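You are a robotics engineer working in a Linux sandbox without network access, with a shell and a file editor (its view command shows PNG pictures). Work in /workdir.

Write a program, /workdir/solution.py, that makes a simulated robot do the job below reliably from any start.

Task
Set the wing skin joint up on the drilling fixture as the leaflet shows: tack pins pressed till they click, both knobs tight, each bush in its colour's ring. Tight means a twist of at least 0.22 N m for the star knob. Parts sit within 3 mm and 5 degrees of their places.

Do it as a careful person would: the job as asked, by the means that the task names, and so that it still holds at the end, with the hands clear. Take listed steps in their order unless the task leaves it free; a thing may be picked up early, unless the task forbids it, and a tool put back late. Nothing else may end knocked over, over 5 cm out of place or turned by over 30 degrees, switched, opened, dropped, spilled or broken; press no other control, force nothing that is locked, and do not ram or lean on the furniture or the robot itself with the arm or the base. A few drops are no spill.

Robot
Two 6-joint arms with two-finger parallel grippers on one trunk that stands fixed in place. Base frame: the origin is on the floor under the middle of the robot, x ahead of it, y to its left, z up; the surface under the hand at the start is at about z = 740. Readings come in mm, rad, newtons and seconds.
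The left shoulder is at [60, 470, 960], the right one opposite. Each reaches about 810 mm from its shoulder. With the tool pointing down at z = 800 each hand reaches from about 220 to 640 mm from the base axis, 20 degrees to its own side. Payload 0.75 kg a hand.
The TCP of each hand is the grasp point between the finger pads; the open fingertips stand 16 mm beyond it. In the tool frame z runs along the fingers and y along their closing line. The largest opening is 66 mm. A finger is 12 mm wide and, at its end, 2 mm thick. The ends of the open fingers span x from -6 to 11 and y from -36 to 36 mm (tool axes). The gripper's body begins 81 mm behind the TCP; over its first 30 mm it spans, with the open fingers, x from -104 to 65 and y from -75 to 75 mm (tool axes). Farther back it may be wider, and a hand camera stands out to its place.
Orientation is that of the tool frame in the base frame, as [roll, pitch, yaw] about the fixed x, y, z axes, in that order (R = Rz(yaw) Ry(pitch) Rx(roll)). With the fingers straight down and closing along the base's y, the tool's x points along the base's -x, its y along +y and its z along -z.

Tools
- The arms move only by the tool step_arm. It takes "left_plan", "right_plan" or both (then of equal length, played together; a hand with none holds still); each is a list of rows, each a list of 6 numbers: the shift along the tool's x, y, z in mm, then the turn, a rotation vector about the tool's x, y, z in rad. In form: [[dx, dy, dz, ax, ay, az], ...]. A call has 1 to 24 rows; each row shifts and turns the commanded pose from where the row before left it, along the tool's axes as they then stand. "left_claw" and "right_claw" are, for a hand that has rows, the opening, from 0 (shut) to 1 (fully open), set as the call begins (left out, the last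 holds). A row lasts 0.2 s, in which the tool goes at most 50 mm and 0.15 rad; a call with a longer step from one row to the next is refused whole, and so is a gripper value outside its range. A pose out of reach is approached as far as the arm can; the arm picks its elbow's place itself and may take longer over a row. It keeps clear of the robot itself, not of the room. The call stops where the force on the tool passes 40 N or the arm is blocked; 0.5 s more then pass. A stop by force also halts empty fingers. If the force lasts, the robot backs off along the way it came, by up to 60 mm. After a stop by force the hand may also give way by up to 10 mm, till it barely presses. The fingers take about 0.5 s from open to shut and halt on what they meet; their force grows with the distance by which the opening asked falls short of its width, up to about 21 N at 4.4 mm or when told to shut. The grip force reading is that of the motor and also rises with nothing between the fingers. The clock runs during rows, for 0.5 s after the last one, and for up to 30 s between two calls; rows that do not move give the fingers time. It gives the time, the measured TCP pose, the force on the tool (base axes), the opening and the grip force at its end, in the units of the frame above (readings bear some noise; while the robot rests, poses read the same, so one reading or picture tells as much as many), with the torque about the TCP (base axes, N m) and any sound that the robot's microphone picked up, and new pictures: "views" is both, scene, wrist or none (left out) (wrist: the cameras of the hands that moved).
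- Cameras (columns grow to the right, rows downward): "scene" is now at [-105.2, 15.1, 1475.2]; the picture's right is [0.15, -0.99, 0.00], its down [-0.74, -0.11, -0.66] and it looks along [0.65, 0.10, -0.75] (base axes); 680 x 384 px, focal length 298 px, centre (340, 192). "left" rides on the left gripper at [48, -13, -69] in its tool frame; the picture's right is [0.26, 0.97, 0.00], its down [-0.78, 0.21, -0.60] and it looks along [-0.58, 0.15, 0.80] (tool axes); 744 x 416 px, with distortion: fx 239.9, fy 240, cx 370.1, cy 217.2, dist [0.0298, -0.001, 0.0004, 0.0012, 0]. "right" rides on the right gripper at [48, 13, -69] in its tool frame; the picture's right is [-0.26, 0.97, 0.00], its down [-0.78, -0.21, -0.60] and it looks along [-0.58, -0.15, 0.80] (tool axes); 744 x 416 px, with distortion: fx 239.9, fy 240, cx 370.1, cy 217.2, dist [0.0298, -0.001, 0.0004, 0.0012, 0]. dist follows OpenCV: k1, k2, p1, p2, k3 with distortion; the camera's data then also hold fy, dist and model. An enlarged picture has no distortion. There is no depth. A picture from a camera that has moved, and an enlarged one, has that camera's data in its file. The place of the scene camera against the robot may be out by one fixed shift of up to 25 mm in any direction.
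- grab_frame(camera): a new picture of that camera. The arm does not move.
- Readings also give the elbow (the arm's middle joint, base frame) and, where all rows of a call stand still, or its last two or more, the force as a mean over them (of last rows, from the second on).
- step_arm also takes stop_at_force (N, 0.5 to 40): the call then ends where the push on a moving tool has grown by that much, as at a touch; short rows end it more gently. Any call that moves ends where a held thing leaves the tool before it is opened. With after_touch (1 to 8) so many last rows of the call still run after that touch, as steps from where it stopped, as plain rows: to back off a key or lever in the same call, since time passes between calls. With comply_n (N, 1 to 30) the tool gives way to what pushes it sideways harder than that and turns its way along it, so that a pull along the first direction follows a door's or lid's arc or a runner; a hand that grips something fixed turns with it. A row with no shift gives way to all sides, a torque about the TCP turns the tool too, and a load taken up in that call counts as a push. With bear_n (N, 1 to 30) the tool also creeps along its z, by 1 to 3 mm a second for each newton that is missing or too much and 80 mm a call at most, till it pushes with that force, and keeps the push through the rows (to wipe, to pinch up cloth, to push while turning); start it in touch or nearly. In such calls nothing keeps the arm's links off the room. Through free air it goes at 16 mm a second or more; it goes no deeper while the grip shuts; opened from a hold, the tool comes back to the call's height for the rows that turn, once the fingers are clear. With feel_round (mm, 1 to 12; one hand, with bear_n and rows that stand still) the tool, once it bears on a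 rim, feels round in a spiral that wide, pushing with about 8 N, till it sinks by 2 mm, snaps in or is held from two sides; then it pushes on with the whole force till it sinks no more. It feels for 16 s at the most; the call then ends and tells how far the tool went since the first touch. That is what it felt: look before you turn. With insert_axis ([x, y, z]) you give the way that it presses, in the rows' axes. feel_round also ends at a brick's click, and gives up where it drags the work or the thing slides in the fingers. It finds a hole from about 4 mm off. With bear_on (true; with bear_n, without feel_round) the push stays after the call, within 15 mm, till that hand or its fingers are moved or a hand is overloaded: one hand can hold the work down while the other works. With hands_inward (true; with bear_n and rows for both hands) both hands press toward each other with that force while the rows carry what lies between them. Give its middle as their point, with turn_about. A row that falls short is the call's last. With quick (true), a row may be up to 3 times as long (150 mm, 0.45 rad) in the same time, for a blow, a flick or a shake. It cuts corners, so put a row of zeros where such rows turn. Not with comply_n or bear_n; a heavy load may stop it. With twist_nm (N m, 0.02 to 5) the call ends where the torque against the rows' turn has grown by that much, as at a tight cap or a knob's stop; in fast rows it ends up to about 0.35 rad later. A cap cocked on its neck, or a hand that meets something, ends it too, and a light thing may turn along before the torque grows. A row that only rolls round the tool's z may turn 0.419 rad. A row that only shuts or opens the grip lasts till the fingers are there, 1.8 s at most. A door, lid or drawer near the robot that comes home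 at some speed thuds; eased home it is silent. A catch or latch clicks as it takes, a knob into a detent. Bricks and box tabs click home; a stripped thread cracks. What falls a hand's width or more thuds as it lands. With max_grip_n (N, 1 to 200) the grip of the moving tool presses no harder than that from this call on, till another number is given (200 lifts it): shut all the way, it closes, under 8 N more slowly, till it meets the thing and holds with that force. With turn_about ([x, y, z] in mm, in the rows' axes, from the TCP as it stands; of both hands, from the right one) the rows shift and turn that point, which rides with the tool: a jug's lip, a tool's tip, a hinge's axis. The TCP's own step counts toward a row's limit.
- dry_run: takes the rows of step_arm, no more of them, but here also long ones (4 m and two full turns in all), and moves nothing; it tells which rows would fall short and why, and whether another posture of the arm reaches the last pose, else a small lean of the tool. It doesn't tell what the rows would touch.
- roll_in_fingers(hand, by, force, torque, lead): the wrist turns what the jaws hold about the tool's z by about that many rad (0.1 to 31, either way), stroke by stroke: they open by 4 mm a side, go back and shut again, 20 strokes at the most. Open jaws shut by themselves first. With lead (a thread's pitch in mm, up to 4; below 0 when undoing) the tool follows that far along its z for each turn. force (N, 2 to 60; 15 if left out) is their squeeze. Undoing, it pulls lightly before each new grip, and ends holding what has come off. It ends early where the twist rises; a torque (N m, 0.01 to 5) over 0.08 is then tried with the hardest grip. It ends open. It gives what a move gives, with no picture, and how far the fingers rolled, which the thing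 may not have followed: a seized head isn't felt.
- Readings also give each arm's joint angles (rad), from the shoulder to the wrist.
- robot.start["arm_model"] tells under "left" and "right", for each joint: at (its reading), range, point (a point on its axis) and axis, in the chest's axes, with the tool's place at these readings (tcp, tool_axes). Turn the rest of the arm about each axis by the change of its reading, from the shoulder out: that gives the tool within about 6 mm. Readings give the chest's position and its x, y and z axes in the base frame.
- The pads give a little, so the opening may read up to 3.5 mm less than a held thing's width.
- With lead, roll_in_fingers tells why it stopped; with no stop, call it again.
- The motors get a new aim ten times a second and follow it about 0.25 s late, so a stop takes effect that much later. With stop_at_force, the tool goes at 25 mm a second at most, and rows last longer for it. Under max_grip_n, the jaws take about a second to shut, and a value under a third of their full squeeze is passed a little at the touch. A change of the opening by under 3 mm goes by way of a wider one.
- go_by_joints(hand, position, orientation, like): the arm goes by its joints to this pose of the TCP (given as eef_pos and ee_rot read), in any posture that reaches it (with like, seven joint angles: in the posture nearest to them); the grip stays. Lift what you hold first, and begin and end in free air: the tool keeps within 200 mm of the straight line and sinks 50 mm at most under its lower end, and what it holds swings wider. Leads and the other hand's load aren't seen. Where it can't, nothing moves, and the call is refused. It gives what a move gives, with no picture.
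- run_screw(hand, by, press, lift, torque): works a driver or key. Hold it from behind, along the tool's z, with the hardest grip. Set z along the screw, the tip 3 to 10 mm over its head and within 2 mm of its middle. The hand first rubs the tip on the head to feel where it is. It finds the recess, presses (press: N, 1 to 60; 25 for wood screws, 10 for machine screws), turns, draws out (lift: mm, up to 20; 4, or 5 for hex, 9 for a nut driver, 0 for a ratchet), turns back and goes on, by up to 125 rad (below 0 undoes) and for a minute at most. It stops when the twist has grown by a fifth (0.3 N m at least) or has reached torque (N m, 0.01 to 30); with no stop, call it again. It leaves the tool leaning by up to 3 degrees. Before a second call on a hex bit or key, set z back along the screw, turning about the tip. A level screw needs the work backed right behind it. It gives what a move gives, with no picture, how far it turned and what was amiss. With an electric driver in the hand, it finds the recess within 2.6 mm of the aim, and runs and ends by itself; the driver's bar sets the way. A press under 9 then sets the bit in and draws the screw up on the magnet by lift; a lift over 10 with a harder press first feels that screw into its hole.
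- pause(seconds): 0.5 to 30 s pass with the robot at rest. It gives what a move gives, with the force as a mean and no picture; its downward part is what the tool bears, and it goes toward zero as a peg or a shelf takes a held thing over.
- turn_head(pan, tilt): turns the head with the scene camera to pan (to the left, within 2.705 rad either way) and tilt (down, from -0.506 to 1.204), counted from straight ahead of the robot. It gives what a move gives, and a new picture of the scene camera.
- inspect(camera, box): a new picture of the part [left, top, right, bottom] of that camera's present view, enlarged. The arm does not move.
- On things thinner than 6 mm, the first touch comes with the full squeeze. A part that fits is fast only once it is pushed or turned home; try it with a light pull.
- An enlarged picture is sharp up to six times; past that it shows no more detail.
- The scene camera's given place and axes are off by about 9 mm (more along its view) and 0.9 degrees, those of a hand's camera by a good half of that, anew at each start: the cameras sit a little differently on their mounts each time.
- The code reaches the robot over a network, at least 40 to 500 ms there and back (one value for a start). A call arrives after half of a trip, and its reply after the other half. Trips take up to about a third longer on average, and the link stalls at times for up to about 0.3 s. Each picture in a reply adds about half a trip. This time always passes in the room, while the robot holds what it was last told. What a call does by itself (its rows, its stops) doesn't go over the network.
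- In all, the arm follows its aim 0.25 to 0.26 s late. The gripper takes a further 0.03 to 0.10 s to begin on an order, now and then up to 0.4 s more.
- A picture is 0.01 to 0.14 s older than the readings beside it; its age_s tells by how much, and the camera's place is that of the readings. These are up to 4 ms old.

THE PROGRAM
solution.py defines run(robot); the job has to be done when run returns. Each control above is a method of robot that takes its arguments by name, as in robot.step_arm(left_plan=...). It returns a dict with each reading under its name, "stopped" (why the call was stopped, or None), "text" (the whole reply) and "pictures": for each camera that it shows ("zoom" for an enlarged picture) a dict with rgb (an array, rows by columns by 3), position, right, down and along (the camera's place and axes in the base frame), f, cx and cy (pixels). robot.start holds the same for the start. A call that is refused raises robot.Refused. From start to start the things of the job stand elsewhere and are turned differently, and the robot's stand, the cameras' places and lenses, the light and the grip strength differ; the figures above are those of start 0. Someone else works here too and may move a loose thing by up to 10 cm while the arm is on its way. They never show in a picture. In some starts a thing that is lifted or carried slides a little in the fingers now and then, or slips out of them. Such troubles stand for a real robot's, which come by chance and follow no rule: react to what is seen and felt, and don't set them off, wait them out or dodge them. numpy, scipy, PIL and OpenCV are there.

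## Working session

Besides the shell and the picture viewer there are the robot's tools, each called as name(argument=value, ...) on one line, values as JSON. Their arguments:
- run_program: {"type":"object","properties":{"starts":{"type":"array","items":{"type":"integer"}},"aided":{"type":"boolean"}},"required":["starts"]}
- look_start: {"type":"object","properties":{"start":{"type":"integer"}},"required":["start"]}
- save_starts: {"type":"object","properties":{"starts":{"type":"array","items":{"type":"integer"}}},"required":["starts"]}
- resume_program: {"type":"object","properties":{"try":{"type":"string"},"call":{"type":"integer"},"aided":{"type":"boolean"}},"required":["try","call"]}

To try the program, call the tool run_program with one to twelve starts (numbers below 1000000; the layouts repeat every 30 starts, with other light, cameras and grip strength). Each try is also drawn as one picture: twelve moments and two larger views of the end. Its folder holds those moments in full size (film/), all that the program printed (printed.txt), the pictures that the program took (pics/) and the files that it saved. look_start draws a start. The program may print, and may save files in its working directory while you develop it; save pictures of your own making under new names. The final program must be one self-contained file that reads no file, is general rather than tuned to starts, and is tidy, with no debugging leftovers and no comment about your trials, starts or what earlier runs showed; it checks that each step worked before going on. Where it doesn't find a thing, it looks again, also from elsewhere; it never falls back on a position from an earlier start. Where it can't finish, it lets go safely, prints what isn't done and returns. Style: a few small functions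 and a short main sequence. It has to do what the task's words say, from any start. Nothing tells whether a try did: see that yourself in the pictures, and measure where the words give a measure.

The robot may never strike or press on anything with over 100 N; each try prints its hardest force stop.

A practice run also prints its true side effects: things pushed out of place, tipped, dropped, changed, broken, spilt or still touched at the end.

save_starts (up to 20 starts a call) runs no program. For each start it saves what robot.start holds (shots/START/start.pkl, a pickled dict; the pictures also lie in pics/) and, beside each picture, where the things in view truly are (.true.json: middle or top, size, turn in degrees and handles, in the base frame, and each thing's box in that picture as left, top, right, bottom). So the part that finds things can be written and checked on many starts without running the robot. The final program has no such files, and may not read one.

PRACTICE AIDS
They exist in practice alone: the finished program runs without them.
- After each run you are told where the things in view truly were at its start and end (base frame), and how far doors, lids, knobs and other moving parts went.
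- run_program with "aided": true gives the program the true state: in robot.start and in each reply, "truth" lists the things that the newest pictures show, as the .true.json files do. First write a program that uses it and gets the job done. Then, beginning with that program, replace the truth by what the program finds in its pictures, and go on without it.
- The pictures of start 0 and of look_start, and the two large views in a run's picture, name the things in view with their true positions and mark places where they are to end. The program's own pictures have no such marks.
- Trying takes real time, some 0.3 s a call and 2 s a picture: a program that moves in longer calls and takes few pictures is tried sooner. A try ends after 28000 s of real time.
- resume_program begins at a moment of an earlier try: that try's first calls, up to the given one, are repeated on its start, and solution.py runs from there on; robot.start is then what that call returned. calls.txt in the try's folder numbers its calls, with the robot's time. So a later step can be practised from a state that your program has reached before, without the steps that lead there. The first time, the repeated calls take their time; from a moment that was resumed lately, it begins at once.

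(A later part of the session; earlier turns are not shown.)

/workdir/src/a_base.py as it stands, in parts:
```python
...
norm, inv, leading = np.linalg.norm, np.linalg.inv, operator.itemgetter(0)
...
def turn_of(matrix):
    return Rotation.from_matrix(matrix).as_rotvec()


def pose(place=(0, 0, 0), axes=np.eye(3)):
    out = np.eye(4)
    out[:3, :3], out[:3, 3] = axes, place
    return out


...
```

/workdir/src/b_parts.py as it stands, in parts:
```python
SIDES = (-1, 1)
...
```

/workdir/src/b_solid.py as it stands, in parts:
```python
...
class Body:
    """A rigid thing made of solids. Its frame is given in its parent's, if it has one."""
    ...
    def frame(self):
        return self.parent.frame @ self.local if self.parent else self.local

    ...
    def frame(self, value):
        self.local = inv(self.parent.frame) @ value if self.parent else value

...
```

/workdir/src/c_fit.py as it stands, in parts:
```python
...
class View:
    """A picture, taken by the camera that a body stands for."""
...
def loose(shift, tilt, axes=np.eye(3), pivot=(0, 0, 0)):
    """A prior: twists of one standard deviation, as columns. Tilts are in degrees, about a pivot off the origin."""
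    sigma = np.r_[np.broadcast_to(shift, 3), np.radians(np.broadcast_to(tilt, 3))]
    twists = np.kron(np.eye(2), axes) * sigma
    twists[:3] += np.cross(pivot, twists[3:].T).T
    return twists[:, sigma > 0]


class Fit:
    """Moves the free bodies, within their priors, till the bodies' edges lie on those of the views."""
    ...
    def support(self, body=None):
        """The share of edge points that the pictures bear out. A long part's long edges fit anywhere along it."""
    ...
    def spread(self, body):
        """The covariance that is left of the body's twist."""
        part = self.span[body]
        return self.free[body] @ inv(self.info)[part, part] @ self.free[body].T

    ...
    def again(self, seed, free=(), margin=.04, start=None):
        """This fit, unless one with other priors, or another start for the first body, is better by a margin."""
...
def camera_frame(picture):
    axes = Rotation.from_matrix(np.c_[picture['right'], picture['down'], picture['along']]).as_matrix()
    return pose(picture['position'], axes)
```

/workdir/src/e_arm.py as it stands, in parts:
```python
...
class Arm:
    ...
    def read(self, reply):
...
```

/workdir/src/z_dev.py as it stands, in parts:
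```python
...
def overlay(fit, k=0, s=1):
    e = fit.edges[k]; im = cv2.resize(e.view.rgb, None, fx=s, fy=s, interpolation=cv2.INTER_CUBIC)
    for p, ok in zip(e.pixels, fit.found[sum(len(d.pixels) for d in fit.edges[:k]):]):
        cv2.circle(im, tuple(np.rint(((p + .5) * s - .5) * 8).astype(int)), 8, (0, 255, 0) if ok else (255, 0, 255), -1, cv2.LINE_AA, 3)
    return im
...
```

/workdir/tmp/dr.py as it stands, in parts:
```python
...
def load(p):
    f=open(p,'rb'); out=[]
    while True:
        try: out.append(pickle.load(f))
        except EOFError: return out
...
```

View /workdir/tmp/o.jpg

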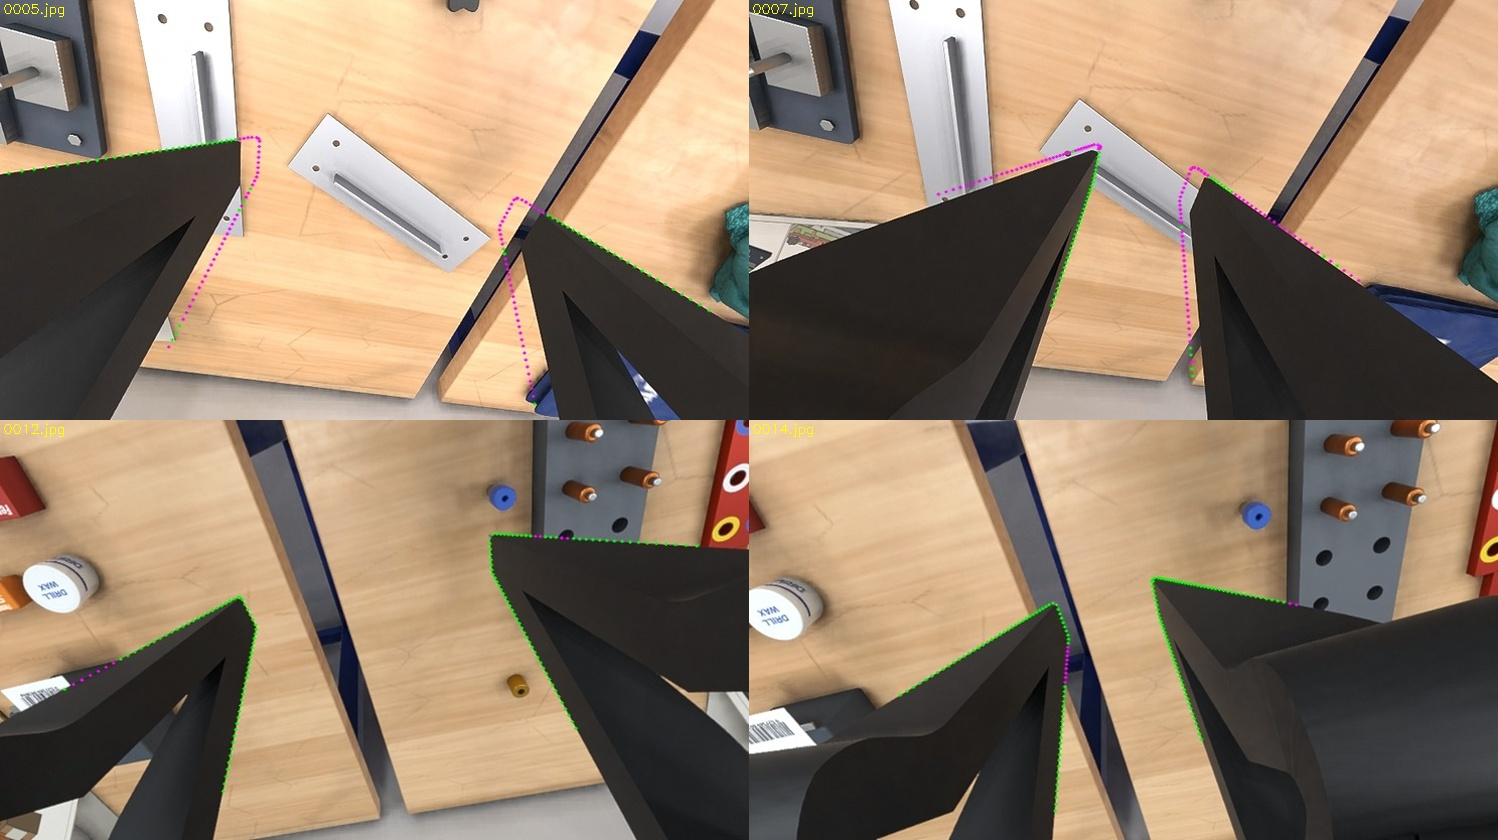

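```bash
cd /workdir; cat tmp/base.py; cat src/z_dev.py | head -120; cat runs/037_start8/pics/006_zoom.json; ls runs/*/pics/006_zoom.png | wc -l; ls shots
```

```text
import sys,time,pickle,glob; sys.path.insert(0,'/workdir')
exec(open('/workdir/solution.py').read())
def snap(run,n): return pickle.load(open(f'/workdir/runs/{run}/dbg/{n:04d}.pkl','rb'))
def crop(view,pt,marks,half=40,s=6,cols=None):
    c=np.rint(view.project(np.array(pt,float))).astype(int); im=np.pad(view.rgb,((200,200),(200,200),(0,0)))
    im=im[c[1]-half+200:c[1]+half+200,c[0]-half+200:c[0]+half+200]
    im=cv2.resize(im,None,fx=s,fy=s,interpolation=cv2.INTER_CUBIC)
    for p in view.project(np.array(marks,float)):
        cv2.circle(im,tuple(np.rint((p-c+half+.5)*s-.5).astype(int)),1,(255,0,255),-1)
    return im
def save(ims,f='/workdir/tmp/a.png',cols=4):
    h=max(i.shape[0] for i in ims); w=max(i.shape[1] for i in ims); ims=[np.pad(i,((0,h-i.shape[0]),(0,w-i.shape[1]),(0,0))) for i in ims]
    cols=min(cols,len(ims))
    while len(ims)%cols: ims.append(ims[0]*0)
    cv2.imwrite(f,np.vstack([np.hstack(ims[i:i+cols]) for i in range(0,len(ims),cols)])[...,::-1])


# ---- development aids
import pickle as _pk, time as _tm, sys as _sys, types as _ty, os as _os, json as _js
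np.set_printoptions(precision=3, suppress=True, linewidth=200)
_m = _sys.modules['sol'] = _ty.ModuleType('sol')
for _n, _c in list(globals().items()):
    if isinstance(_c, type) and _c.__module__ == Body.__module__ and _n != 'Body':
        setattr(_m, _n, _c)
_m.Body = Body
for _c in list(vars(_m).values()):
    if isinstance(_c, type): _c.__module__ = 'sol'
Cell.__getstate__ = lambda self: {k: v for k, v in self.__dict__.items() if k not in ('robot', 'reply')}
View.__getstate__ = lambda self: {k: v for k, v in self.__dict__.items() if k not in ('smooth', 'masks')}
def _set(self, d):
    self.__dict__.update(d); self.smooth = cv2.GaussianBlur(self.rgb.astype(np.float32), (0, 0), .8)
View.__setstate__ = _set
DEV = dict(n=0, t=0, t0=_tm.time(), on=False, cfg={})
class Logged:
    def __init__(self, robot):
        self.r = robot; self.Refused = robot.Refused; self.start = self.last = robot.start; self.f = open('log.pkl', 'wb')
    def __getattr__(self, name):
        def call(**kw):
            DEV['n'] += 1
            rep = getattr(self.r, name)(**kw)
            DEV['t'] = rep.get('time_s', DEV['t'])
            _pk.dump((name, kw, {k: v for k, v in rep.items() if k != 'pictures'}, DEV['n']), self.f); self.f.flush()
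            if rep.get('stopped'): note(f'   stopped: {rep["stopped"][:110]}')
            if name == 'go_by_joints': note(f'   anchor {np.round(np.subtract(rep[kw["hand"] + "_eef_pos"], self.last[kw["hand"] + "_eef_pos"]), 1)} F {self.last[kw["hand"] + "_ft_force"]} -> {rep[kw["hand"] + "_ft_force"]}')
            if 'left_eef_pos' in rep: self.last = rep
            extra = [l for l in rep['text'].split('\n') if not l.startswith(('left_', 'right_', 'time_s', 'chest', 'head pan', 'stopped', 'stops so far')) and 'joints allow' not in l]
            if extra and name not in ('inspect', 'turn_head'): note(f'   text: {" / ".join(extra)[:300]}')
            return rep
        return call
def note(text):
    if DEV['on']: DEV['out'].write(f'{DEV["n"]:4d} {DEV["t"]:6.0f} {_tm.time() - DEV["t0"]:5.0f} {text}\n')
    else: print(text)
def dev_start(robot):
    DEV['out'] = open('out.txt', 'w', buffering=1); DEV['on'] = True; _os.makedirs('dbg', exist_ok=True)
    DEV['cfg'] = _js.load(open('/workdir/dev.json'))
    return Logged(robot)
def overlay(fit, k=0, s=1):
    e = fit.edges[k]; im = cv2.resize(e.view.rgb, None, fx=s, fy=s, interpolation=cv2.INTER_CUBIC)
    for p, ok in zip(e.pixels, fit.found[sum(len(d.pixels) for d in fit.edges[:k]):]):
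        cv2.circle(im, tuple(np.rint(((p + .5) * s - .5) * 8).astype(int)), 8, (0, 255, 0) if ok else (255, 0, 255), -1, cv2.LINE_AA, 3)
    return im
def show(fit):
    note('look ' + ' '.join(f'{str(b.kind)[:8]} {fit.support(b):.2f}/{fit.found[fit.owner == b].sum()}' for b in fit.bodies if (fit.owner == b).any()) + f' |x| {norm(fit.x):.1f}')
    if DEV['on']:
        ims = [cv2.resize(overlay(fit, k), (744, 417)) for k in range(len(fit.views))]
        cv2.imwrite(f'dbg/{DEV["n"]:04d}.jpg', np.hstack(ims)[..., ::-1], [1, 92])
def snapshot(cell, *more):
    if DEV['on']: _pk.dump((cell, *more), open(f'dbg/{DEV["n"]:04d}.pkl', 'wb'))
def dev_go(cell, todo):
    _pk.dump(cell, open(f'state{DEV["n"]:04d}_{len(todo)}.pkl', 'wb'))
def dev_look(cell, arm, seat):
    part = arm.held
    fit = cell.look(arm, focus(part, part.frame), [part, cell.things[0]] + cell.placed, {part: in_hand(arm, 2, 5)}, from_head=True)
    g = min((gap(part.frame, seat.frame @ s) for s in spins(72)), key=lambda g: norm(g[3:]))
    note(f'   devlook miss {g[:3].round(1)} {(g[3:] * 1e3).round()} in hand {gap(fit.first[part], part.local).round(3)}'); fit.undo()

def report(arm, goal, tag):
    part = arm.held; h = LONG.get(part.kind, 0); pts = np.array([(-h, 0, 0), (h, 0, 0)])
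    e = apply(inv(goal) @ part.frame, pts) - pts
    r = turn_of((inv(goal) @ part.frame)[:3, :3])
    note(f'@ {tag} s {e[0, 0]:.1f} l {e[:, 1].round(1)} z {e[:, 2].round(1)} roll {r[0]:.2f} {r[1]:.2f} F {(arm.force @ goal[:3, :3]).round(1)}')

_run, _insert, _persist = run, insert, persist
def insert(cell, arm, seat):
    drops = DEV.setdefault('drops', [d.split(':') for d in DEV['cfg'].get('drop', '').split(',')])
    drop = next((d for d in drops if d[0] == arm.held.kind), None)
    if drop and seat.support is cell.things[0]:
        drops.remove(drop); over = int(drop[1]); part = arm.held; rnd = np.random.default_rng(DEV['n'] + DEV['cfg'].get('seed', 0))
        spot = seat.frame[:3, 3] + np.r_[rnd.uniform(-1, 1, 2) * 35, 0] if over else part.place * (1, 1, 0) + np.r_[rnd.uniform(-1, 1, 2) * 25, TABLE]
        hand = arm.hand.frame if not over else seat.frame @ aim(cell, arm, seat) @ inv(part.local)
        hand = hand @ pose(axes=turn((rnd.uniform(-.15, .15), rnd.uniform(-.25, .05), 0)))
        arm.travel(shifted(hand, spot + UP * (over + 60) - (hand @ part.local)[:3, 3]))
        arm.grip(66); arm.grip(0); arm.goal = arm.home
        raise Trouble(f'dev drop {part.kind} at {part.place.round()}')
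    _insert(cell, arm, seat)
def persist(cell, step, *arguments):
    if step is tighten and arguments[0] not in cell.things: return
    try: return _persist(cell, step, *arguments)
    except Trouble as trouble:
        if 'drop' not in DEV['cfg'] or step not in (fill, tighten) or arguments[-1].kind in LONG: raise
        note('!! GAVE UP'); print('gave up', arguments[-1].kind, trouble)
        return Body(arguments[-1].kind, arguments[-1].frame)
def run(robot):
    cfg = _js.load(open('/workdir/dev.json'))
    if 'snap' in cfg:
        robot = dev_start(robot); cell = _pk.load(open('/workdir/runs/' + cfg['snap'], 'rb'))[0]; cell.robot = robot
        DEV['n'] = int(cfg['snap'][-8:-4])
        for arm in cell.arms: note(f'replay off {np.subtract(robot.start[arm.name + "_eef_pos"], arm.reading[:3, 3]).round(1)}'); arm.read(robot.start)
        return exec(open('/workdir/' + cfg['script']).read(), {**globals(), 'cell': cell, 'robot': robot})
    if 'state' not in cfg: return _run(robot)
    robot = dev_start(robot); cell = _pk.load(open('/workdir/runs/' + cfg['state'], 'rb')); cell.robot = robot
    DEV['n'] = cfg.get('call', int(cfg['state'].split('state')[1][:4]))
    todo = list(leaflet_order(cell))[-int(cfg['state'].split('_')[-1][:-4]):][:cfg.get('count', 99)]
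    try:
        if 'call' in cfg:
            for arm in cell.arms: arm.read(robot.start); arm.anchor()
            clear_hands(cell); review(cell)
        for seat in todo:
            dev_go(cell, todo[todo.index(seat):])
            cell.placed.append(persist(cell, fill, seat))
            if seat.kind == 'knob' and not cfg.get('loose'): persist(cell, tighten, cell.placed[-1], seat)
    except Trouble as trouble: print('Not done', trouble)
    clear_hands(cell)
{"position": [293.4, 487.2, 1127.3], "right": [-0.2488, 0.9685, -0.0026], "down": [0.7826, 0.2025, 0.5887], "along": [0.5708, 0.1444, -0.8083], "f": 372.7, "cx": 387.6, "cy": 227.6, "age_s": 0.029}40
0
1
10
11
12
13
14
15
16
17
18
19
2
3
4
5
6
7
8
9
```

```bash
cd /workdir; cat > tmp/cal.py <<'EOF'
exec(open('/workdir/tmp/base.py').read())
import json,types
from PIL import Image
def pic(run,n):
    d=json.load(open(f'{run}/pics/{n:03d}_zoom.json')); d['rgb']=np.array(Image.open(f'{run}/pics/{n:03d}_zoom.png').convert('RGB')); return d
def log(run):
    f=open(run+'/log.pkl','rb'); out=[]
    try:
        for _ in range(30): out.append(pickle.load(f))
    except Exception: pass
    return out
def sets():
    seen=set()
    for run in sorted(glob.glob('/workdir/runs/0[1-9]*'))[::-1]:
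        st=run.split('start')[-1]
        if st in seen: continue
        try: L=log(run)
        except Exception: continue
        zooms=sorted(glob.glob(run+'/pics/*_zoom.png'))
        ins=[i for i,l in enumerate(L) if l[0]=='inspect'][:4]
        if len(ins)<4 or [L[i][1]['camera'] for i in ins]!=['left','left','right','right']: continue
        seen.add(st)
        for h,name in enumerate(('left','right')):
            items=[]
            for k in (0,1):
                i=ins[2*h+k]; rep=[l[2] for l in L[:i] if name+'_eef_pos' in l[2]][-1]
                p=pic(run,int(zooms[2*h+k].split('/')[-1][:3]))
                reading=pose(rep[name+'_eef_pos'],Rotation.from_euler('xyz',rep[name+'_ee_rot']).as_matrix())
                items.append((p,reading,rep[name+'_grip_width']))
            yield run[-12:],name,items
def rig(items):
    hand=Body('palm',items[0][1]); fingers=[Body(('finger',s),parent=hand) for s in SIDES]
    cam=Body('camera',inv(items[0][1])@camera_frame(items[0][0]),hand)
    return hand,fingers,cam
if __name__=='__main__':
  for run,name,items in sets():
    hand,fingers,cam=rig(items); first=cam.local
    prior=loose((4,4,7),.6,cam.frame[:3,:3]); txt=''
    t=time.time()
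    for p,reading,w in items:
        hand.frame=reading
        for f,s in zip(fingers,SIDES): f.local=pose((0,s*w/2,0))
        view=View(p,cam); view.smooth=np.maximum(view.smooth,70)
        fit=Fit([view],fingers,fingers,{cam:prior}); n=0
        for seed in range(1,20):
            if fit.support()<.85: fit=fit.again(seed); n+=1
        txt+=f' {fit.support():.2f}({n})'
        prior=np.linalg.cholesky(fit.spread(cam))
    d=inv(first)@cam.local
    print(run,name,txt,d[:3,3].round(1),np.degrees(turn_of(d[:3,:3])).round(1),round(time.time()-t,1),flush=True)
EOF
OMP_NUM_THREADS=1 python tmp/cal.py
```

```text
s/037_start8 left  0.92(0) 0.96(0) [ 0.1 -6.1 13.4] [ 0.2 -0.  -0.1] 0.1
s/037_start8 right  0.92(0) 0.92(0) [-1.7  4.3 -2.7] [ 0.3  0.2 -0.1] 0.1
s/037_start7 left  0.96(0) 0.95(0) [-3.1 -2.8 -3.1] [ 0.3  0.3 -0.2] 0.1
s/037_start7 right  0.92(0) 0.93(0) [ 4.8 -4.9 -0.6] [-0.1  0.2 -0. ] 0.1
s/037_start6 left  0.96(0) 0.89(0) [ 3.   4.4 -2.9] [0.3 0.5 0. ] 0.1
s/037_start6 right  0.96(0) 0.93(0) [ 0.7  0.8 11.2] [ 0.1  0.6 -0.2] 0.1
s/037_start3 left  0.90(0) 0.96(0) [ 1.1  1.1 -3.6] [ 0.7  0.7 -0.3] 0.1
s/037_start3 right  0.88(0) 0.89(0) [-1.   5.7 -0.5] [ 0.1 -0.5 -0.1] 0.1
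s/036_start5 left  0.95(0) 0.95(0) [-2.  -0.   1.5] [ 0.  -0.2 -0.1] 0.1
s/036_start5 right  0.96(0) 0.96(0) [ 6.   4.2 -4.7] [-0.1  0.1  0.5] 0.1
s/036_start4 left  0.91(0) 0.95(0) [-5.  -3.1 -5.3] [0.6 0.5 0.5] 0.1
s/036_start4 right  0.91(0) 0.92(0) [-1.5 -1.7 -5.6] [-0.6  0.1  0.2] 0.1
/036_start10 left  0.89(0) 0.94(0) [ 4.1 -0.  -0.5] [-0.5  0.1  0.1] 0.1
/036_start10 right  0.88(0) 0.95(0) [ -1.8   2.3 -11.6] [ 0.3 -0.2 -0.3] 0.1
s/034_start2 left  0.97(0) 0.93(0) [-3.1 -0.  -0.5] [-0.1 -0.1 -0. ] 0.1
s/034_start2 right  0.92(0) 0.96(0) [-6.4  4.4 -4.2] [0.5 0.3 0.5] 0.1
s/034_start1 left  0.97(0) 0.98(0) [ 1.4 -4.7 -0.2] [ 0.   0.5 -0.3] 0.1
s/034_start1 right  0.95(0) 0.83(19) [-0.3 -1.  -4.3] [-0.2 -0.3  0.3] 1.0
s/034_start0 left  0.92(0) 0.95(0) [-1.2  4.8 -7.8] [0.4 0.2 0. ] 0.1
s/034_start0 right  0.93(0) 0.94(0) [-1.7 -2.9  1.9] [0.4 0.2 0.3] 0.1
/031_start16 left  0.97(0) 0.95(0) [-3.5  2.4 -2.1] [ 0.1 -0.3  0. ] 0.1
/031_start16 right  0.97(0) 0.99(0) [-2.2  5.4  5.8] [ 0.1  0.  -0.2] 0.1
/031_start13 left  0.93(0) 0.97(0) [  3.2  -2.3 -10.2] [-0.1  0.7  0.1] 0.1
/031_start13 right  0.99(0) 0.98(0) [ 3.8  2.  -3.6] [-0.   0.2 -0.2] 0.1
/031_start12 left  0.94(0) 0.96(0) [-2.6 -0.   2.6] [-0.4 -0.2 -0.1] 0.1
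/031_start12 right  0.92(0) 0.89(0) [ 2.3 -0.1 -0.1] [-0.1 -0.2  0. ] 0.1
/029_start11 left  0.88(0) 0.95(0) [ 4.6 -4.2  4.5] [-0.3  0.3 -0.5] 0.1
/029_start11 right  0.92(0) 0.81(19) [-0.4  0.4 -4.1] [-0.5  0.3  0.1] 1.0
s/028_start9 left  0.93(0) 0.78(19) [ 2.5  1.  -7.8] [0.2 0.2 0.1] 1.0
s/028_start9 right  0.91(0) 1.00(0) [-10.2   1.4  -7.6] [ 0.3 -0.6  0.5] 0.1
```

save_starts(starts=[30,31,32,33,34,35,36,37,38,39,40,41,42,43,44,45,46,47,48,49])

```text
shots/30: start.pkl, pics/000_scene.true.json, pics/000_right.true.json, pics/000_left.true.json
shots/31: start.pkl, pics/000_scene.true.json, pics/000_right.true.json, pics/000_left.true.json
shots/32: start.pkl, pics/000_scene.true.json, pics/000_right.true.json, pics/000_left.true.json
shots/33: start.pkl, pics/000_scene.true.json, pics/000_right.true.json, pics/000_left.true.json
shots/34: start.pkl, pics/000_scene.true.json, pics/000_right.true.json, pics/000_left.true.json
shots/35: start.pkl, pics/000_scene.true.json, pics/000_right.true.json, pics/000_left.true.json
shots/36: start.pkl, pics/000_scene.true.json, pics/000_right.true.json, pics/000_left.true.json
shots/37: start.pkl, pics/000_scene.true.json, pics/000_right.true.json, pics/000_left.true.json
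shots/38: start.pkl, pics/000_scene.true.json, pics/000_right.true.json, pics/000_left.true.json
shots/39: start.pkl, pics/000_scene.true.json, pics/000_right.true.json, pics/000_left.true.json
shots/40: start.pkl, pics/000_scene.true.json, pics/000_right.true.json, pics/000_left.true.json
shots/41: start.pkl, pics/000_scene.true.json, pics/000_right.true.json, pics/000_left.true.json
shots/42: start.pkl, pics/000_scene.true.json, pics/000_right.true.json, pics/000_left.true.json
shots/43: start.pkl, pics/000_scene.true.json, pics/000_right.true.json, pics/000_left.true.json
shots/44: start.pkl, pics/000_scene.true.json, pics/000_right.true.json, pics/000_left.true.json
shots/45: start.pkl, pics/000_scene.true.json, pics/000_right.true.json, pics/000_left.true.json
shots/46: start.pkl, pics/000_scene.true.json, pics/000_right.true.json, pics/000_left.true.json
shots/47: start.pkl, pics/000_scene.true.json, pics/000_right.true.json, pics/000_left.true.json
shots/48: start.pkl, pics/000_scene.true.json, pics/000_right.true.json, pics/000_left.true.json
shots/49: start.pkl, pics/000_scene.true.json, pics/000_right.true.json, pics/000_left.true.json
```

```bash
cd /workdir; cat > tmp/cal2.py <<'EOF'
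exec(open('/workdir/tmp/base.py').read())
res=[]
for st in list(range(20))+list(range(30,50)):
    S=pickle.load(open(f'/workdir/shots/{st}/start.pkl','rb'))
    for name in ('left','right'):
        p=dict(S['pictures'][name]); reading=pose(S[name+'_eef_pos'],Rotation.from_euler('xyz',S[name+'_ee_rot']).as_matrix())
        K=np.array([[p['f'],0,p['cx']-.5],[0,p.get('fy',p['f']),p['cy']-.5],[0,0,1]]); K2=np.array([[372.7,0,387.1],[0,372.7,227.1],[0,0,1]])
        p['rgb']=cv2.undistort(p['rgb'],K,np.array(p['dist']),None,K2); p.update(f=372.7,cx=387.6,cy=227.6)
        hand=Body('palm',reading); fingers=[Body(('finger',s),pose((0,s*S[name+'_grip_width']/2,0)),hand) for s in SIDES]
        cam=Body('camera',inv(reading)@camera_frame(p),hand); first=cam.local
        view=View(p,cam); view.smooth=np.maximum(view.smooth,70)
        fit=Fit([view],fingers,fingers,{cam:loose((4.5,4.5,8),.5,cam.frame[:3,:3])}); n=0; s0=fit.support()
        for seed in range(1,12):
            if fit.support()<.88: fit=fit.again(seed); n+=1
        d=inv(first)@cam.local; res.append(d[:3,3])
        if n or norm(d[:3,3])>12: print(st,name,f'{s0:.2f} {fit.support():.2f}({n})',d[:3,3].round(1),np.degrees(turn_of(d[:3,:3])).round(1),flush=True)
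        if fit.support()<.75: cv2.imwrite(f'/workdir/tmp/c_{st}{name}.jpg',overlay(fit)[...,::-1])
res=np.array(res); print(res.mean(0),res.std(0),np.abs(res).max(0))
EOF
OMP_NUM_THREADS=1 python tmp/cal2.py
```

```text
0 right 0.86 0.86(11) [-1.5 -3.   1.8] [0.4 0.1 0.3]
4 left 0.79 0.79(11) [-4.5 -3.  -5.7] [0.5 0.2 0.5]
7 right 0.84 0.84(11) [ 4.8 -4.3 -0.4] [ 0.1  0.2 -0.1]
8 left 0.94 0.94(0) [-0.3 -6.2 13.5] [ 0.2  0.  -0. ]
9 left 0.77 0.77(11) [ 1.4  1.3 -7.7] [0.2 0.4 0.1]
9 right 0.93 0.93(0) [-9.8  1.  -7.4] [ 0.3 -0.8  0.4]
11 right 0.73 0.73(11) [-0.7 -0.2 -3.7] [-0.5  0.4  0. ]
13 left 0.77 0.77(11) [  3.6  -2.2 -10.6] [-0.2  0.7  0.3]
14 left 0.80 0.80(11) [ 1.7  3.2 -6.1] [-0.3 -0.1 -0.3]
15 left 0.81 0.81(11) [-0.3 -1.7 14.1] [-0.1 -0.9 -0.1]
18 right 0.86 0.86(11) [ 0.1  1.1 -0.2] [ 0.1 -0.2 -0.1]
19 left 0.87 0.87(11) [ 1.9 -1.7 -1.5] [-0.2  0.1  0.2]
30 left 0.83 0.83(11) [ -2.6   5.5 -11.6] [-0.3  0.2 -0.2]
31 left 0.86 0.86(11) [ 3.7  4.2 -2.3] [-0.  -0.1 -0. ]
33 left 0.63 0.63(11) [ 3.7 -6.  -6.8] [ 0.5  0.2 -0.5]
35 left 0.86 0.86(11) [-1.7  2.2 -5.7] [0.2 0.4 0.2]
35 right 0.79 0.79(11) [-6.4  3.9  5. ] [-0.2 -0.3 -0.2]
36 left 0.95 0.95(0) [ -2.4   6.5 -10.1] [ 0.9 -0.1  0.4]
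38 left 0.87 0.87(11) [ 5.6 -0.  -0.6] [-0.   0.4  0.2]
39 right 0.85 0.85(11) [-0.9 -0.3 -2.3] [ 0.2 -0.5  0.1]
42 left 0.77 0.77(11) [-1.   2.  -3.5] [-0.1  0.3  0.7]
44 left 0.74 0.74(11) [-1.8  1.5 -4.8] [ 0.1 -0.3 -0.3]
45 left 0.84 0.84(11) [-3.2  3.1  6.9] [ 0.  0. -0.]
46 right 0.95 0.95(0) [-9.5 -5.  -6.2] [ 0.5 -0.4  0.3]
47 right 0.84 0.84(11) [ 2.6 -1.7  3.1] [-0.  -0.4  0.1]
[-0.138  0.879 -0.915] [3.066 2.958 5.921] [ 9.832  6.535 14.127]
```

```bash
cd /workdir; cat src/f_survey.py src/h_plan.py src/d_kin.py
```

```text
# ---------------------------------------------------------------- finding things

MAP_CORNER, MAP_SIZE = np.array([100., -820.]), np.array([900, 1640])
TURNS = dict(fixture=2, block=2, board=2, stringer=2, jig=2, skin=1, leaflet=1, knob=6)
TUMBLES = dict(spacer=[np.pi / 2], pin=[np.pi / 2], knob=[np.pi / 2, .92, np.pi],
               **{colour: [1.48, np.pi] for colour in BUSHES})
WANTED = dict(fixture=1, jig=1, stringer=1, board=1, skin=2, block=1, leaflet=1,
              pin=4, knob=2, spacer=2, blue=2, yellow=2, white=2)


def paint(image, points, value):
    """Fills the outline of some points, given as columns and rows."""
    cv2.fillConvexPoly(image, cv2.convexHull(np.rint(np.clip(points, -3e3, 3e3) * 8).astype(np.int32)), value, shift=3)


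class Relief:
    """The heights of some bodies, seen from above."""

    def __init__(self, bodies, middle=(550, 0), reach=900, cell=4.):
        self.corner, self.cell, self.widened = np.array(middle[:2]) - reach, cell, {}
        self.heights = np.full((int(2 * reach / cell),) * 2, TABLE, np.float32)
        solids = [apply(body.frame, solid.points) for body in bodies for solid in body.solids]
        for corners in sorted(solids, key=lambda corners: corners[:, 2].max()):
            paint(self.heights, (corners[:, :2] - self.corner) / cell, corners[:, 2].max())

    def clearance(self, points, margin):
        """How high the points are, at the least, above all that is within a margin of them."""
        if margin not in self.widened:
            size = 2 * round(margin / self.cell) + 1
            self.widened[margin] = cv2.dilate(self.heights, cv2.getStructuringElement(cv2.MORPH_ELLIPSE, (size, size)))
        at = np.clip(np.rint((points[..., :2] - self.corner) / self.cell), 0, len(self.heights) - 1).astype(int)
        return (points[..., 2] - self.widened[margin][at[..., 1], at[..., 0]]).min(-1)


def evidence(view, body, scene):
    """The share of the body's visible pixels that look more like it than like what is behind it."""
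    corners = view.project(apply(body.frame, np.concatenate([solid.points for solid in body.solids])))
    low, high = np.maximum(corners.min(0), 0), np.minimum(corners.max(0), view.size - 1)
    if (high - low < 2).any():
        return 0., 0
    pixels = np.stack(np.meshgrid(*np.linspace(low, high, 30).T), -1).reshape(-1, 2)
    others = [other for other in scene if other is not body]
    _, with_it, owner = cast(view.camera.place, view.rays(pixels), [body] + others)
    pixels, with_it = pixels[owner == 0], with_it[owner == 0]
    without = cast(view.camera.place, view.rays(pixels), others)[1]
    telling = norm(tone(with_it) - tone(without), axis=1) > .15
    seen = tone(view.gain * view.colours(pixels)) if len(pixels) else with_it
    like, unlike = norm(seen - tone(with_it), axis=1), norm(seen - tone(without), axis=1)
    return ((like < unlike) & (like < .4))[telling].sum() / max(telling.sum(), 1), telling.sum()


def unexplained(view, scene, colour):
    """The pixels of a colour that no known thing accounts for."""
    covered = {name: np.zeros(view.size[::-1], np.uint8) for name in COLOURS}
    for body in scene:
        for solid in body.solids:
            corners = apply(body.frame, solid.points)
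            if ((corners - view.camera.place) @ view.camera.frame[:3, 2] > 5).all():
                paint(covered[solid.colour], view.project(corners), 1)
    mask = view.masks[colour] | view.masks['grey'] & (colour == 'black')
    for name, area in covered.items():
        anything = name in (colour, 'paper', 'black') or colour == 'print'
        mask = mask & ~((cv2.dilate(area, np.ones((3, 3))) > 0) & (view.masks[name] | anything))
    return mask.astype(np.float32)


def colour_map(views, scene, colour, heights, cell):
    """From above: where something unknown of a colour may reach through the given heights."""
    xs, ys = (corner + np.arange(0, size, cell) for corner, size in zip(MAP_CORNER, MAP_SIZE))
    points = np.stack(np.broadcast_arrays(xs[None], ys[:, None], TABLE + np.reshape(heights, (-1, 1, 1))), -1)
    found = np.zeros(points.shape[1:3], np.float32)
    for view in views:
        mask = unexplained(view, scene, colour)
        layers = [cv2.remap(mask, layer[..., 0], layer[..., 1], cv2.INTER_LINEAR)
                  for layer in view.project(points).astype(np.float32)]
        found = np.maximum(found, np.min(layers, axis=0))
    return found


def stencil(shape, frame, cell):
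    """A filter that answers to the colour of the shape's first solid, with none of it around."""
    reach = int(max(norm(apply(frame, solid.points)[:, :2], axis=1).max() for solid in shape) / cell) + 5
    inside, whole = np.zeros((2, 2 * reach + 1, 2 * reach + 1), np.float32)
    for solid in sorted(shape, key=lambda solid: apply(frame, solid.points)[:, 2].max()):
        corners = apply(frame, solid.points)[:, :2] / cell + reach
        paint(inside, corners, float(solid.colour == shape[0].colour))
        paint(whole, corners, 1)
    around = cv2.dilate(whole, np.ones((9, 9))) - cv2.dilate(whole, np.ones((3, 3)))
    return inside / inside.sum() - .6 * around / around.sum()


def guesses(kind, views, scene, region):
    """The frames on the bench where a thing of this kind is most likely to stand."""
    shape = [box(0, 20, 426, 40, -1, 0, 'print')] if kind == 'leaflet' else MODELS[kind]
    main = shape[0]
    cell = 4 if main.reach > 50 else 2
    seen = colour_map(views, scene, main.colour, np.percentile(main.points[:, 2], (0, 100)), cell)
    yaws = np.arange(0, 2 * np.pi / TURNS[kind], .1 if cell > 2 else .26) if kind in TURNS else [0.]
    if kind == 'leaflet':
        yaws = -np.pi / 2 + np.arange(-.5, .5, .03)
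    scores = np.array([cv2.filter2D(seen, -1, stencil(shape, flat(0, 0, 0, yaw), cell),
                                    borderType=cv2.BORDER_CONSTANT) for yaw in yaws])
    best, frames = np.ascontiguousarray(scores.max(0)), []
    places = MAP_CORNER + cell * np.stack(np.indices(best.shape)[::-1], -1)
    best[((places < region[0]) | (places > region[1])).any(-1)] = 0
    while len(frames) < (14 if kind in TUMBLES else 3) and best.max() > .15:
        at = np.unravel_index(best.argmax(), best.shape)
        frames.append(flat(*places[at], TABLE, yaws[scores[:, at[0], at[1]].argmax()]))
        best[norm(places - places[at], axis=-1) < max(14, main.reach / 4)] = 0
    return frames


def patches(kind, views, scene, region):
    """Places in line with the largest unexplained patches of a small part's colour, each with its camera's place."""
    found = []
    for view in views:
        highlight = np.ones((int(3 * view.f / (view.camera.place[2] - TABLE)) * 2 + 1,) * 2)
        mask = cv2.morphologyEx(unexplained(view, scene, MODELS[kind][0].colour), cv2.MORPH_CLOSE, highlight)
        mask = cv2.morphologyEx(mask, cv2.MORPH_OPEN, np.ones((3, 3)))
        _, _, stats, pixels = cv2.connectedComponentsWithStats(mask.astype(np.uint8))
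        for count, place in zip(stats[1:, -1], view.on_level(pixels, TABLE + 10)[1:]):
            area = count * (norm(place - view.camera.place) / view.f) ** 2
            if 40 < area < 2000 and ((place[:2] > region[0]) & (place[:2] < region[1])).all():
                found.append((area, place, view.camera.place))
    return [patch[1:] for patch in sorted(found, key=lambda patch: -patch[0])[:6]]


def postures(kind, tilt, count=12):
    """Frames of a small part tipped over by a tilt, in all headings, with the middle of its colour at the origin."""
    middle = np.mean([solid.middle for solid in MODELS[kind] if solid.colour == MODELS[kind][0].colour], axis=0)
    headings = np.arange(count) * 2 * np.pi / count if np.sin(tilt) > .5 else (0, .35, .7) if kind == 'knob' else (0,)
    return [pose(axes=about('z', heading) @ about('y', tilt) @ about('z', np.pi / 6)) @ pose(-middle) for heading in headings]


def grounded(kind, frame, eye, relief):
    """The frames along a line of sight at which a thing rests on what is below it."""
    points = apply(frame, outline_of(kind, 12))
    middle = points.mean(0)
    shifts = np.outer(np.arange(-20, 130), (eye - middle) / (eye - middle)[2])
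    room = relief.clearance(middle + (points - middle) * (.7, .7, 1) + shifts[:, None], 0)
    return [shifted(frame, shift) for shift in shifts[(-.5 < room) & (room <= .5)]]


def resting(body, shift, turning):
    """The prior of a thing at rest: it is level if it stands on the bench, and elsewhere it may lean."""
    leans = not body.upright or abs(body.place[2] - TABLE) > 2
    return loose((shift, shift, leans * .8), (2 * leans, 2 * leans, turning * (body.kind in TURNS or not body.upright)),
                 pivot=body.middle - body.place)


def coverage(body, views, scene):
    """How well, from 0 to 1, the colours in the views speak for a body."""
    share, count = np.transpose([evidence(view, body, scene) for view in views])
    return share @ count / (count.sum() + 10)


def likeness(body, views, scene, prior):
    """Fits a body to the views; tells from 0 to 1 how well they show it there."""
    views = [view for view in views if view.shows(view.project(body.place), -60)]
    if not views:
        return 0.
    return Fit(views, [body], scene + [body] * (body not in scene), {body: prior}).support() * coverage(body, views, scene)


# ---------------------------------------------------------------- choosing an arm and a grasp

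EASY, HARD = 8, 20
BASE_PLATE = (222, 835)  # how far ahead and how high the robot's own base keeps the hands off


class Seat:
    """Where a part belongs, on a support or on the bench, and how far above that it starts to go in."""

    def __init__(self, kind, support, local, entry):
        self.kind, self.support, self.local, self.entry = kind, support, local, entry

    @property
    def frame(self):
        return self.support.frame @ self.local if self.support else self.local


def spins(count):
    return [flat(0, 0, 0, 2 * np.pi * k / count) for k in range(count)]


def rescue_grasps(part):
    """Frames of the hand in a fallen part's, each with how awkward it is: across it, aslant, or from end to end."""
    for roll, back in itertools.product((0, np.pi), (0, 3, 6)):
        hand = pose(axes=about('z', roll)) @ pose(-PINCH - UP * back)
        for lean, skew in itertools.product((90, 45, 50, 40, 30, 60, 70, 110, 120, 130, 135, 140), (0, .25, -.25, .5, -.5)):
            axes = turn((skew, 0, 0)) @ hand_axes(0, np.radians(lean))
            if not skew or abs(lean - 90) > 15 and back < 6:
                yield back + 2 * (lean != 90) + 24 * abs(skew), pose(part.handle, axes) @ hand
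        if part.kind != 'pin' and back < 6:
            middle = UP * outline_of(part.kind, 12)[:, 2].max() / 2
            yield back + 6, pose(middle, turn((np.pi / 2, 0, 0)) @ hand_axes(0, np.pi / 2)) @ hand


def grasps(part):
    """Frames of the hand in the part's, each with how awkward it is."""
    if not part.upright:
        yield from rescue_grasps(part)
        return
    for heading in (0, np.pi)[:1 + (part.kind == 'skin')]:
        for back in (0, 15, 30, 45) if part.kind == 'skin' else (0, 15) if part.kind in LONG else (0,):
            for lean in np.radians(np.arange(0, 56 if part.kind in LONG else 66, 5)):
                place = np.add(part.handle, (-back * np.cos(heading), 0, 0))
                yield (lean / .5) ** 2 + (back / 10) ** 2, pose(place, hand_axes(heading, lean)) @ pose(-PINCH)


def strain(arm, hand, depth=0):
    """How awkward a frame of the hand is for the arm, which may have to press deeper from there."""
    if hand[2, 2] > -.4 or abs(hand[2, 1]) > .2 or norm(arm.wrist(hand)) > STRETCH + 25:
        return np.inf
    reading = nudged(hand, -arm.effects(hand) @ arm.errors)
    (q, low), (_, high) = (joints_for(arm.shoulder, shifted(reading, UP * z)) for z in (-depth, 60))
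    if max(low, high) > STRETCH or (q < LOWEST).any() or (q > HIGHEST).any():
        return np.inf
    if (apply(reading, outline_of('palm', 99))[:, ::2] < BASE_PLATE).all(1).any():
        return np.inf
    failures = sum(norm(other[:2, 3] - hand[:2, 3]) < 25 and norm(other[:3, :3] - hand[:3, :3]) < .3 for other in arm.shunned)
    return ((max(low - 550, 0) / 16) ** 2 + (max(q[1] - 1.05, 0) / .05) ** 2 + (.3 / q[4]) ** 2 + (q[3] / 1.5) ** 2
            + (q[5] / 2) ** 4 + (hand[2, 1] / .12) ** 2 + 4 * failures)


class Site:
    """The room for a hand around a part, where it is or where it is to be."""

    def __init__(self, cell, part, frame, depth=0):
        others = [thing for thing in cell.things if thing is not part]
        self.frames = [(0, frame @ spin) for spin in spins(TURNS[part.kind] if part.kind in LONG else 24)]
        self.part, self.depth = part, depth
        self.for_fingers = Relief(others, frame[:3, 3], 170, 1.)
        self.for_palm = Relief(others + [Body(part.kind, frame)], frame[:3, 3], 330, 3.)

    def crowding(self, hand, opening):
        fingers = apply(hand, np.concatenate([outline_of(('finger', side), 4) + (0, side * opening / 2, 0) for side in SIDES]))
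        palm = apply(hand, outline_of('palm', 10))
        return (sum(cost for margin, cost in ((1, np.inf), (3, 6), (6, 2)) if self.for_fingers.clearance(fingers, margin) < .5)
                + sum(cost for margin, cost in ((3, np.inf), (9, 4), (18, 1)) if self.for_palm.clearance(palm, margin) < margin))

    def best(self, arm, grasp, gaps=(16, 9)):
        """The least cost of a grasp here, with the part's frame and the opening for it."""
        best = np.inf, None, None
        options = [(cost + strain(arm, frame @ grasp, self.depth), frame) for cost, frame in self.frames]
        for cost, frame in sorted(options, key=leading):
            for rank, extra in enumerate(gaps):
                if cost + rank < best[0]:
                    opening = min(self.part.girth(grasp) + extra, WIDEST)
                    best = min(best, (cost + rank + self.crowding(frame @ grasp, opening), frame, opening), key=leading)
        return best


def seat_site(cell, part, seat, above=0):
    """The site of a seat. A skin or board that is too far for a level hand can go in with its near edge first."""
    site = Site(cell, part, shifted(seat.frame, UP * above), 10 * bool(seat.support))
    if part.kind in ('skin', 'board') and seat.support:
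        half = outline_of(part.kind, 12)[:, 1].max()
        site.frames += [(10 + 100 * roll, frame @ pose(UP * (half * roll - 2), turn((roll * side, 0, 0))))
                        for _, frame in site.frames for roll in (.07, .11, .15) for side in SIDES]
    return site


def setting(cell, part, seat):
    """How awkward it is at the least to set a part into a seat."""
    site = seat_site(cell, part, seat)
    return min(cost + site.best(arm, grasp, (8,))[0] for cost, grasp in grasps(part) for arm in cell.arms)


def holds(cell, part):
    """The ways to take a part up, the best first: the cost, the arm, the grasp, the part's spin and the opening."""
    site = Site(cell, part, part.frame)
    if part.kind == 'knob':  # best held between its lobes
        site.frames = [(EASY * bool(k % 4), frame) for k, (_, frame) in enumerate(site.frames)]
    ways = [(cost, arm, grasp, *site.best(arm, grasp)) for cost, grasp in grasps(part) for arm in cell.arms]
    return sorted([(cost + more, arm, grasp, inv(part.frame) @ frame, opening)
                   for cost, arm, grasp, more, frame, opening in ways if more < np.inf], key=leading)


def plan(cell, part, seat, ways=None):
    """The best way to carry a part to a seat with one hand: its cost, the arm, the grasp and the opening."""
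    target, best = seat_site(cell, part, seat), (np.inf, None, None, None)
    for cost, arm, grasp, spin, opening in ways or holds(cell, part):
        if cost < best[0]:
            best = min(best, (cost + target.best(arm, grasp, (8,))[0], arm, spin @ grasp, opening), key=leading)
    return best


def taking(cell, part):
    """How awkward it is to take a part up and put it back."""
    return plan(cell, part, Seat(part.kind, None, part.frame, 0))[0]


def clear_of(bodies, margin=24):
    """A test of whether a part of some kind, at some frame on the bench, keeps away from the bodies."""
    relief = Relief([Body(body.kind, shifted(body.frame, UP * 20)) for body in bodies])
    return lambda kind, frame: relief.clearance(apply(frame, outline_of(kind, 12)), margin) > -10


def midway(cell):
    """The place in front of the fixture where both arms reach best."""
    return flat(cell.things[0].place[0] - 165, 0, cell.things[0].place[2], np.pi / 2)


def free_spots(cell, part):
    """Clear places on the bench for a part, the nearest to midway first."""
    clear = clear_of([thing for thing in cell.things if thing is not part], 14 if part.kind in LONG else 24)
    x, y, z = cell.things[0].place
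    yaws = (90, -90, 45, -135, -45, 135, 0, 180)[::TURNS[part.kind]] if part.kind in LONG else (0,)
    spots = [flat(x - back, y + side, z, np.radians(yaw))
             for back in (165, 135, 90, 40, -20) for side in range(-600, 601, 30) for yaw in yaws]
    spots = [spot for spot in spots if clear(part.kind, spot)
             and (np.abs(apply(spot, outline_of(part.kind, 12))[:, :2] - (x, y)) < BENCH).all()]
    return sorted(spots, key=lambda spot: norm(spot[:3, 3] - midway(cell)[:3, 3]))


def free_seats(cell, part):
    """Places where a part can be left standing. A pin has to stand in a spacer or in its block."""
    if part.kind != 'pin':
        return [Seat(part.kind, None, spot, 0) for spot in free_spots(cell, part)]
    holes = ([Seat('pin', spacer, flat(0, 0, 6), 18) for spacer in cell.loose_parts('spacer') if spacer.upright]
             + [Seat('pin', block, flat(x, y, 14), 18) for block in cell.find('block') for x, y in BLOCK_HOLES])
    return [hole for hole in holes if all(norm(pin.place - hole.frame[:3, 3]) > 20 for pin in cell.find('pin') if pin is not part)]


def resting_places(cell, part):
    """Places where a small part can be left lying."""
    lying = [shifted(posture, -UP * apply(posture, outline_of(part.kind, 12))[:, 2].min())
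             for tilt in TUMBLES.get(part.kind, ())[:1] for posture in postures(part.kind, tilt, 8)]
    return [Seat(part.kind, None, spot @ posture, 0) for spot in free_spots(cell, Body('knob'))[:12:2] for posture in lying]


def stop_over(cell, part, stops, seat=None, least=0):
    """The best of some stops for a part, on its way to a seat if one is given, with the cost of the whole way."""
    best, start, ways = (np.inf, None), part.frame, holds(cell, part)
    for stop in stops[:90 * bool(ways)]:
        cost = plan(cell, part, stop, ways)[0]
        if cost < best[0]:
            part.frame = stop.frame
            best = min(best, (cost + (plan(cell, part, seat)[0] if seat else 0), stop), key=leading)
            part.frame = start
        if best[0] < (least + EASY if part.upright else ways[0][0] + 1.5 * EASY):
            break
    return best
# ---------------------------------------------------------------- kinematics

UPPER, ELBOW_BEND, FOREARM, HAND = 305.85, .1961, 300., 199.75
LOWEST, HIGHEST = np.array([-3., -1.75, .1, -2.9, .12, -2.95]), np.array([3., 1.225, 3., 2.9, 2.1, 2.95])


def about(axis, angle):
    c, s = np.cos(angle), np.sin(angle)
    return np.array([[c, 0, s], [0, 1, 0], [-s, 0, c]] if axis == 'y' else [[c, -s, 0], [s, c, 0], [0, 0, 1]])


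def links(shoulder, q):
    """The frames of the six joints, and the tool's."""
    frames, frame = [], pose(shoulder)
    offsets = (0 * UP, 0 * UP, UPPER * about('y', ELBOW_BEND)[:, 2], 0 * UP, FOREARM * UP, 0 * UP)
    for axis, angle, offset in zip('zyyzyz', q, offsets):
        frame = frame @ pose(offset, about(axis, angle))
        frames.append(frame)
    return frames + [frame @ pose(HAND * UP)]


def jacobian(shoulder, q):
    *frames, tool = links(shoulder, q)
    axes = np.array([frame[:3, column] for frame, column in zip(frames, (2, 1, 1, 2, 1, 2))])
    return np.c_[np.cross(axes, [tool[:3, 3] - frame[:3, 3] for frame in frames]), axes].T


def joints_for(shoulder, tool):
    """The joint angles for a tool frame, elbow up, and the distance from the shoulder to the wrist."""
    x, y, z = wrist = tool[:3, 3] - HAND * tool[:3, 2] - shoulder
    stretch = norm(wrist)
    inner = np.arccos(np.clip((UPPER ** 2 + stretch ** 2 - FOREARM ** 2) / (2 * UPPER * stretch), -1, 1))
    outer = np.arccos(np.clip((stretch ** 2 - UPPER ** 2 - FOREARM ** 2) / (2 * UPPER * FOREARM), -1, 1))
    q = [np.arctan2(y, x), np.arctan2(np.hypot(x, y), z) - inner - ELBOW_BEND, outer + ELBOW_BEND]
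    r = (about('z', q[0]) @ about('y', q[1] + q[2])).T @ tool[:3, :3]
    q += [np.arctan2(r[1, 2], r[0, 2]), np.arccos(np.clip(r[2, 2], -1, 1)), np.arctan2(r[2, 1], -r[2, 0])]
    return np.array(q), stretch


def hand_axes(heading, lean):
    """Fingers down, leaning forward along the heading, with the camera on their near side."""
    return about('z', heading) @ about('y', np.pi - lean)
```

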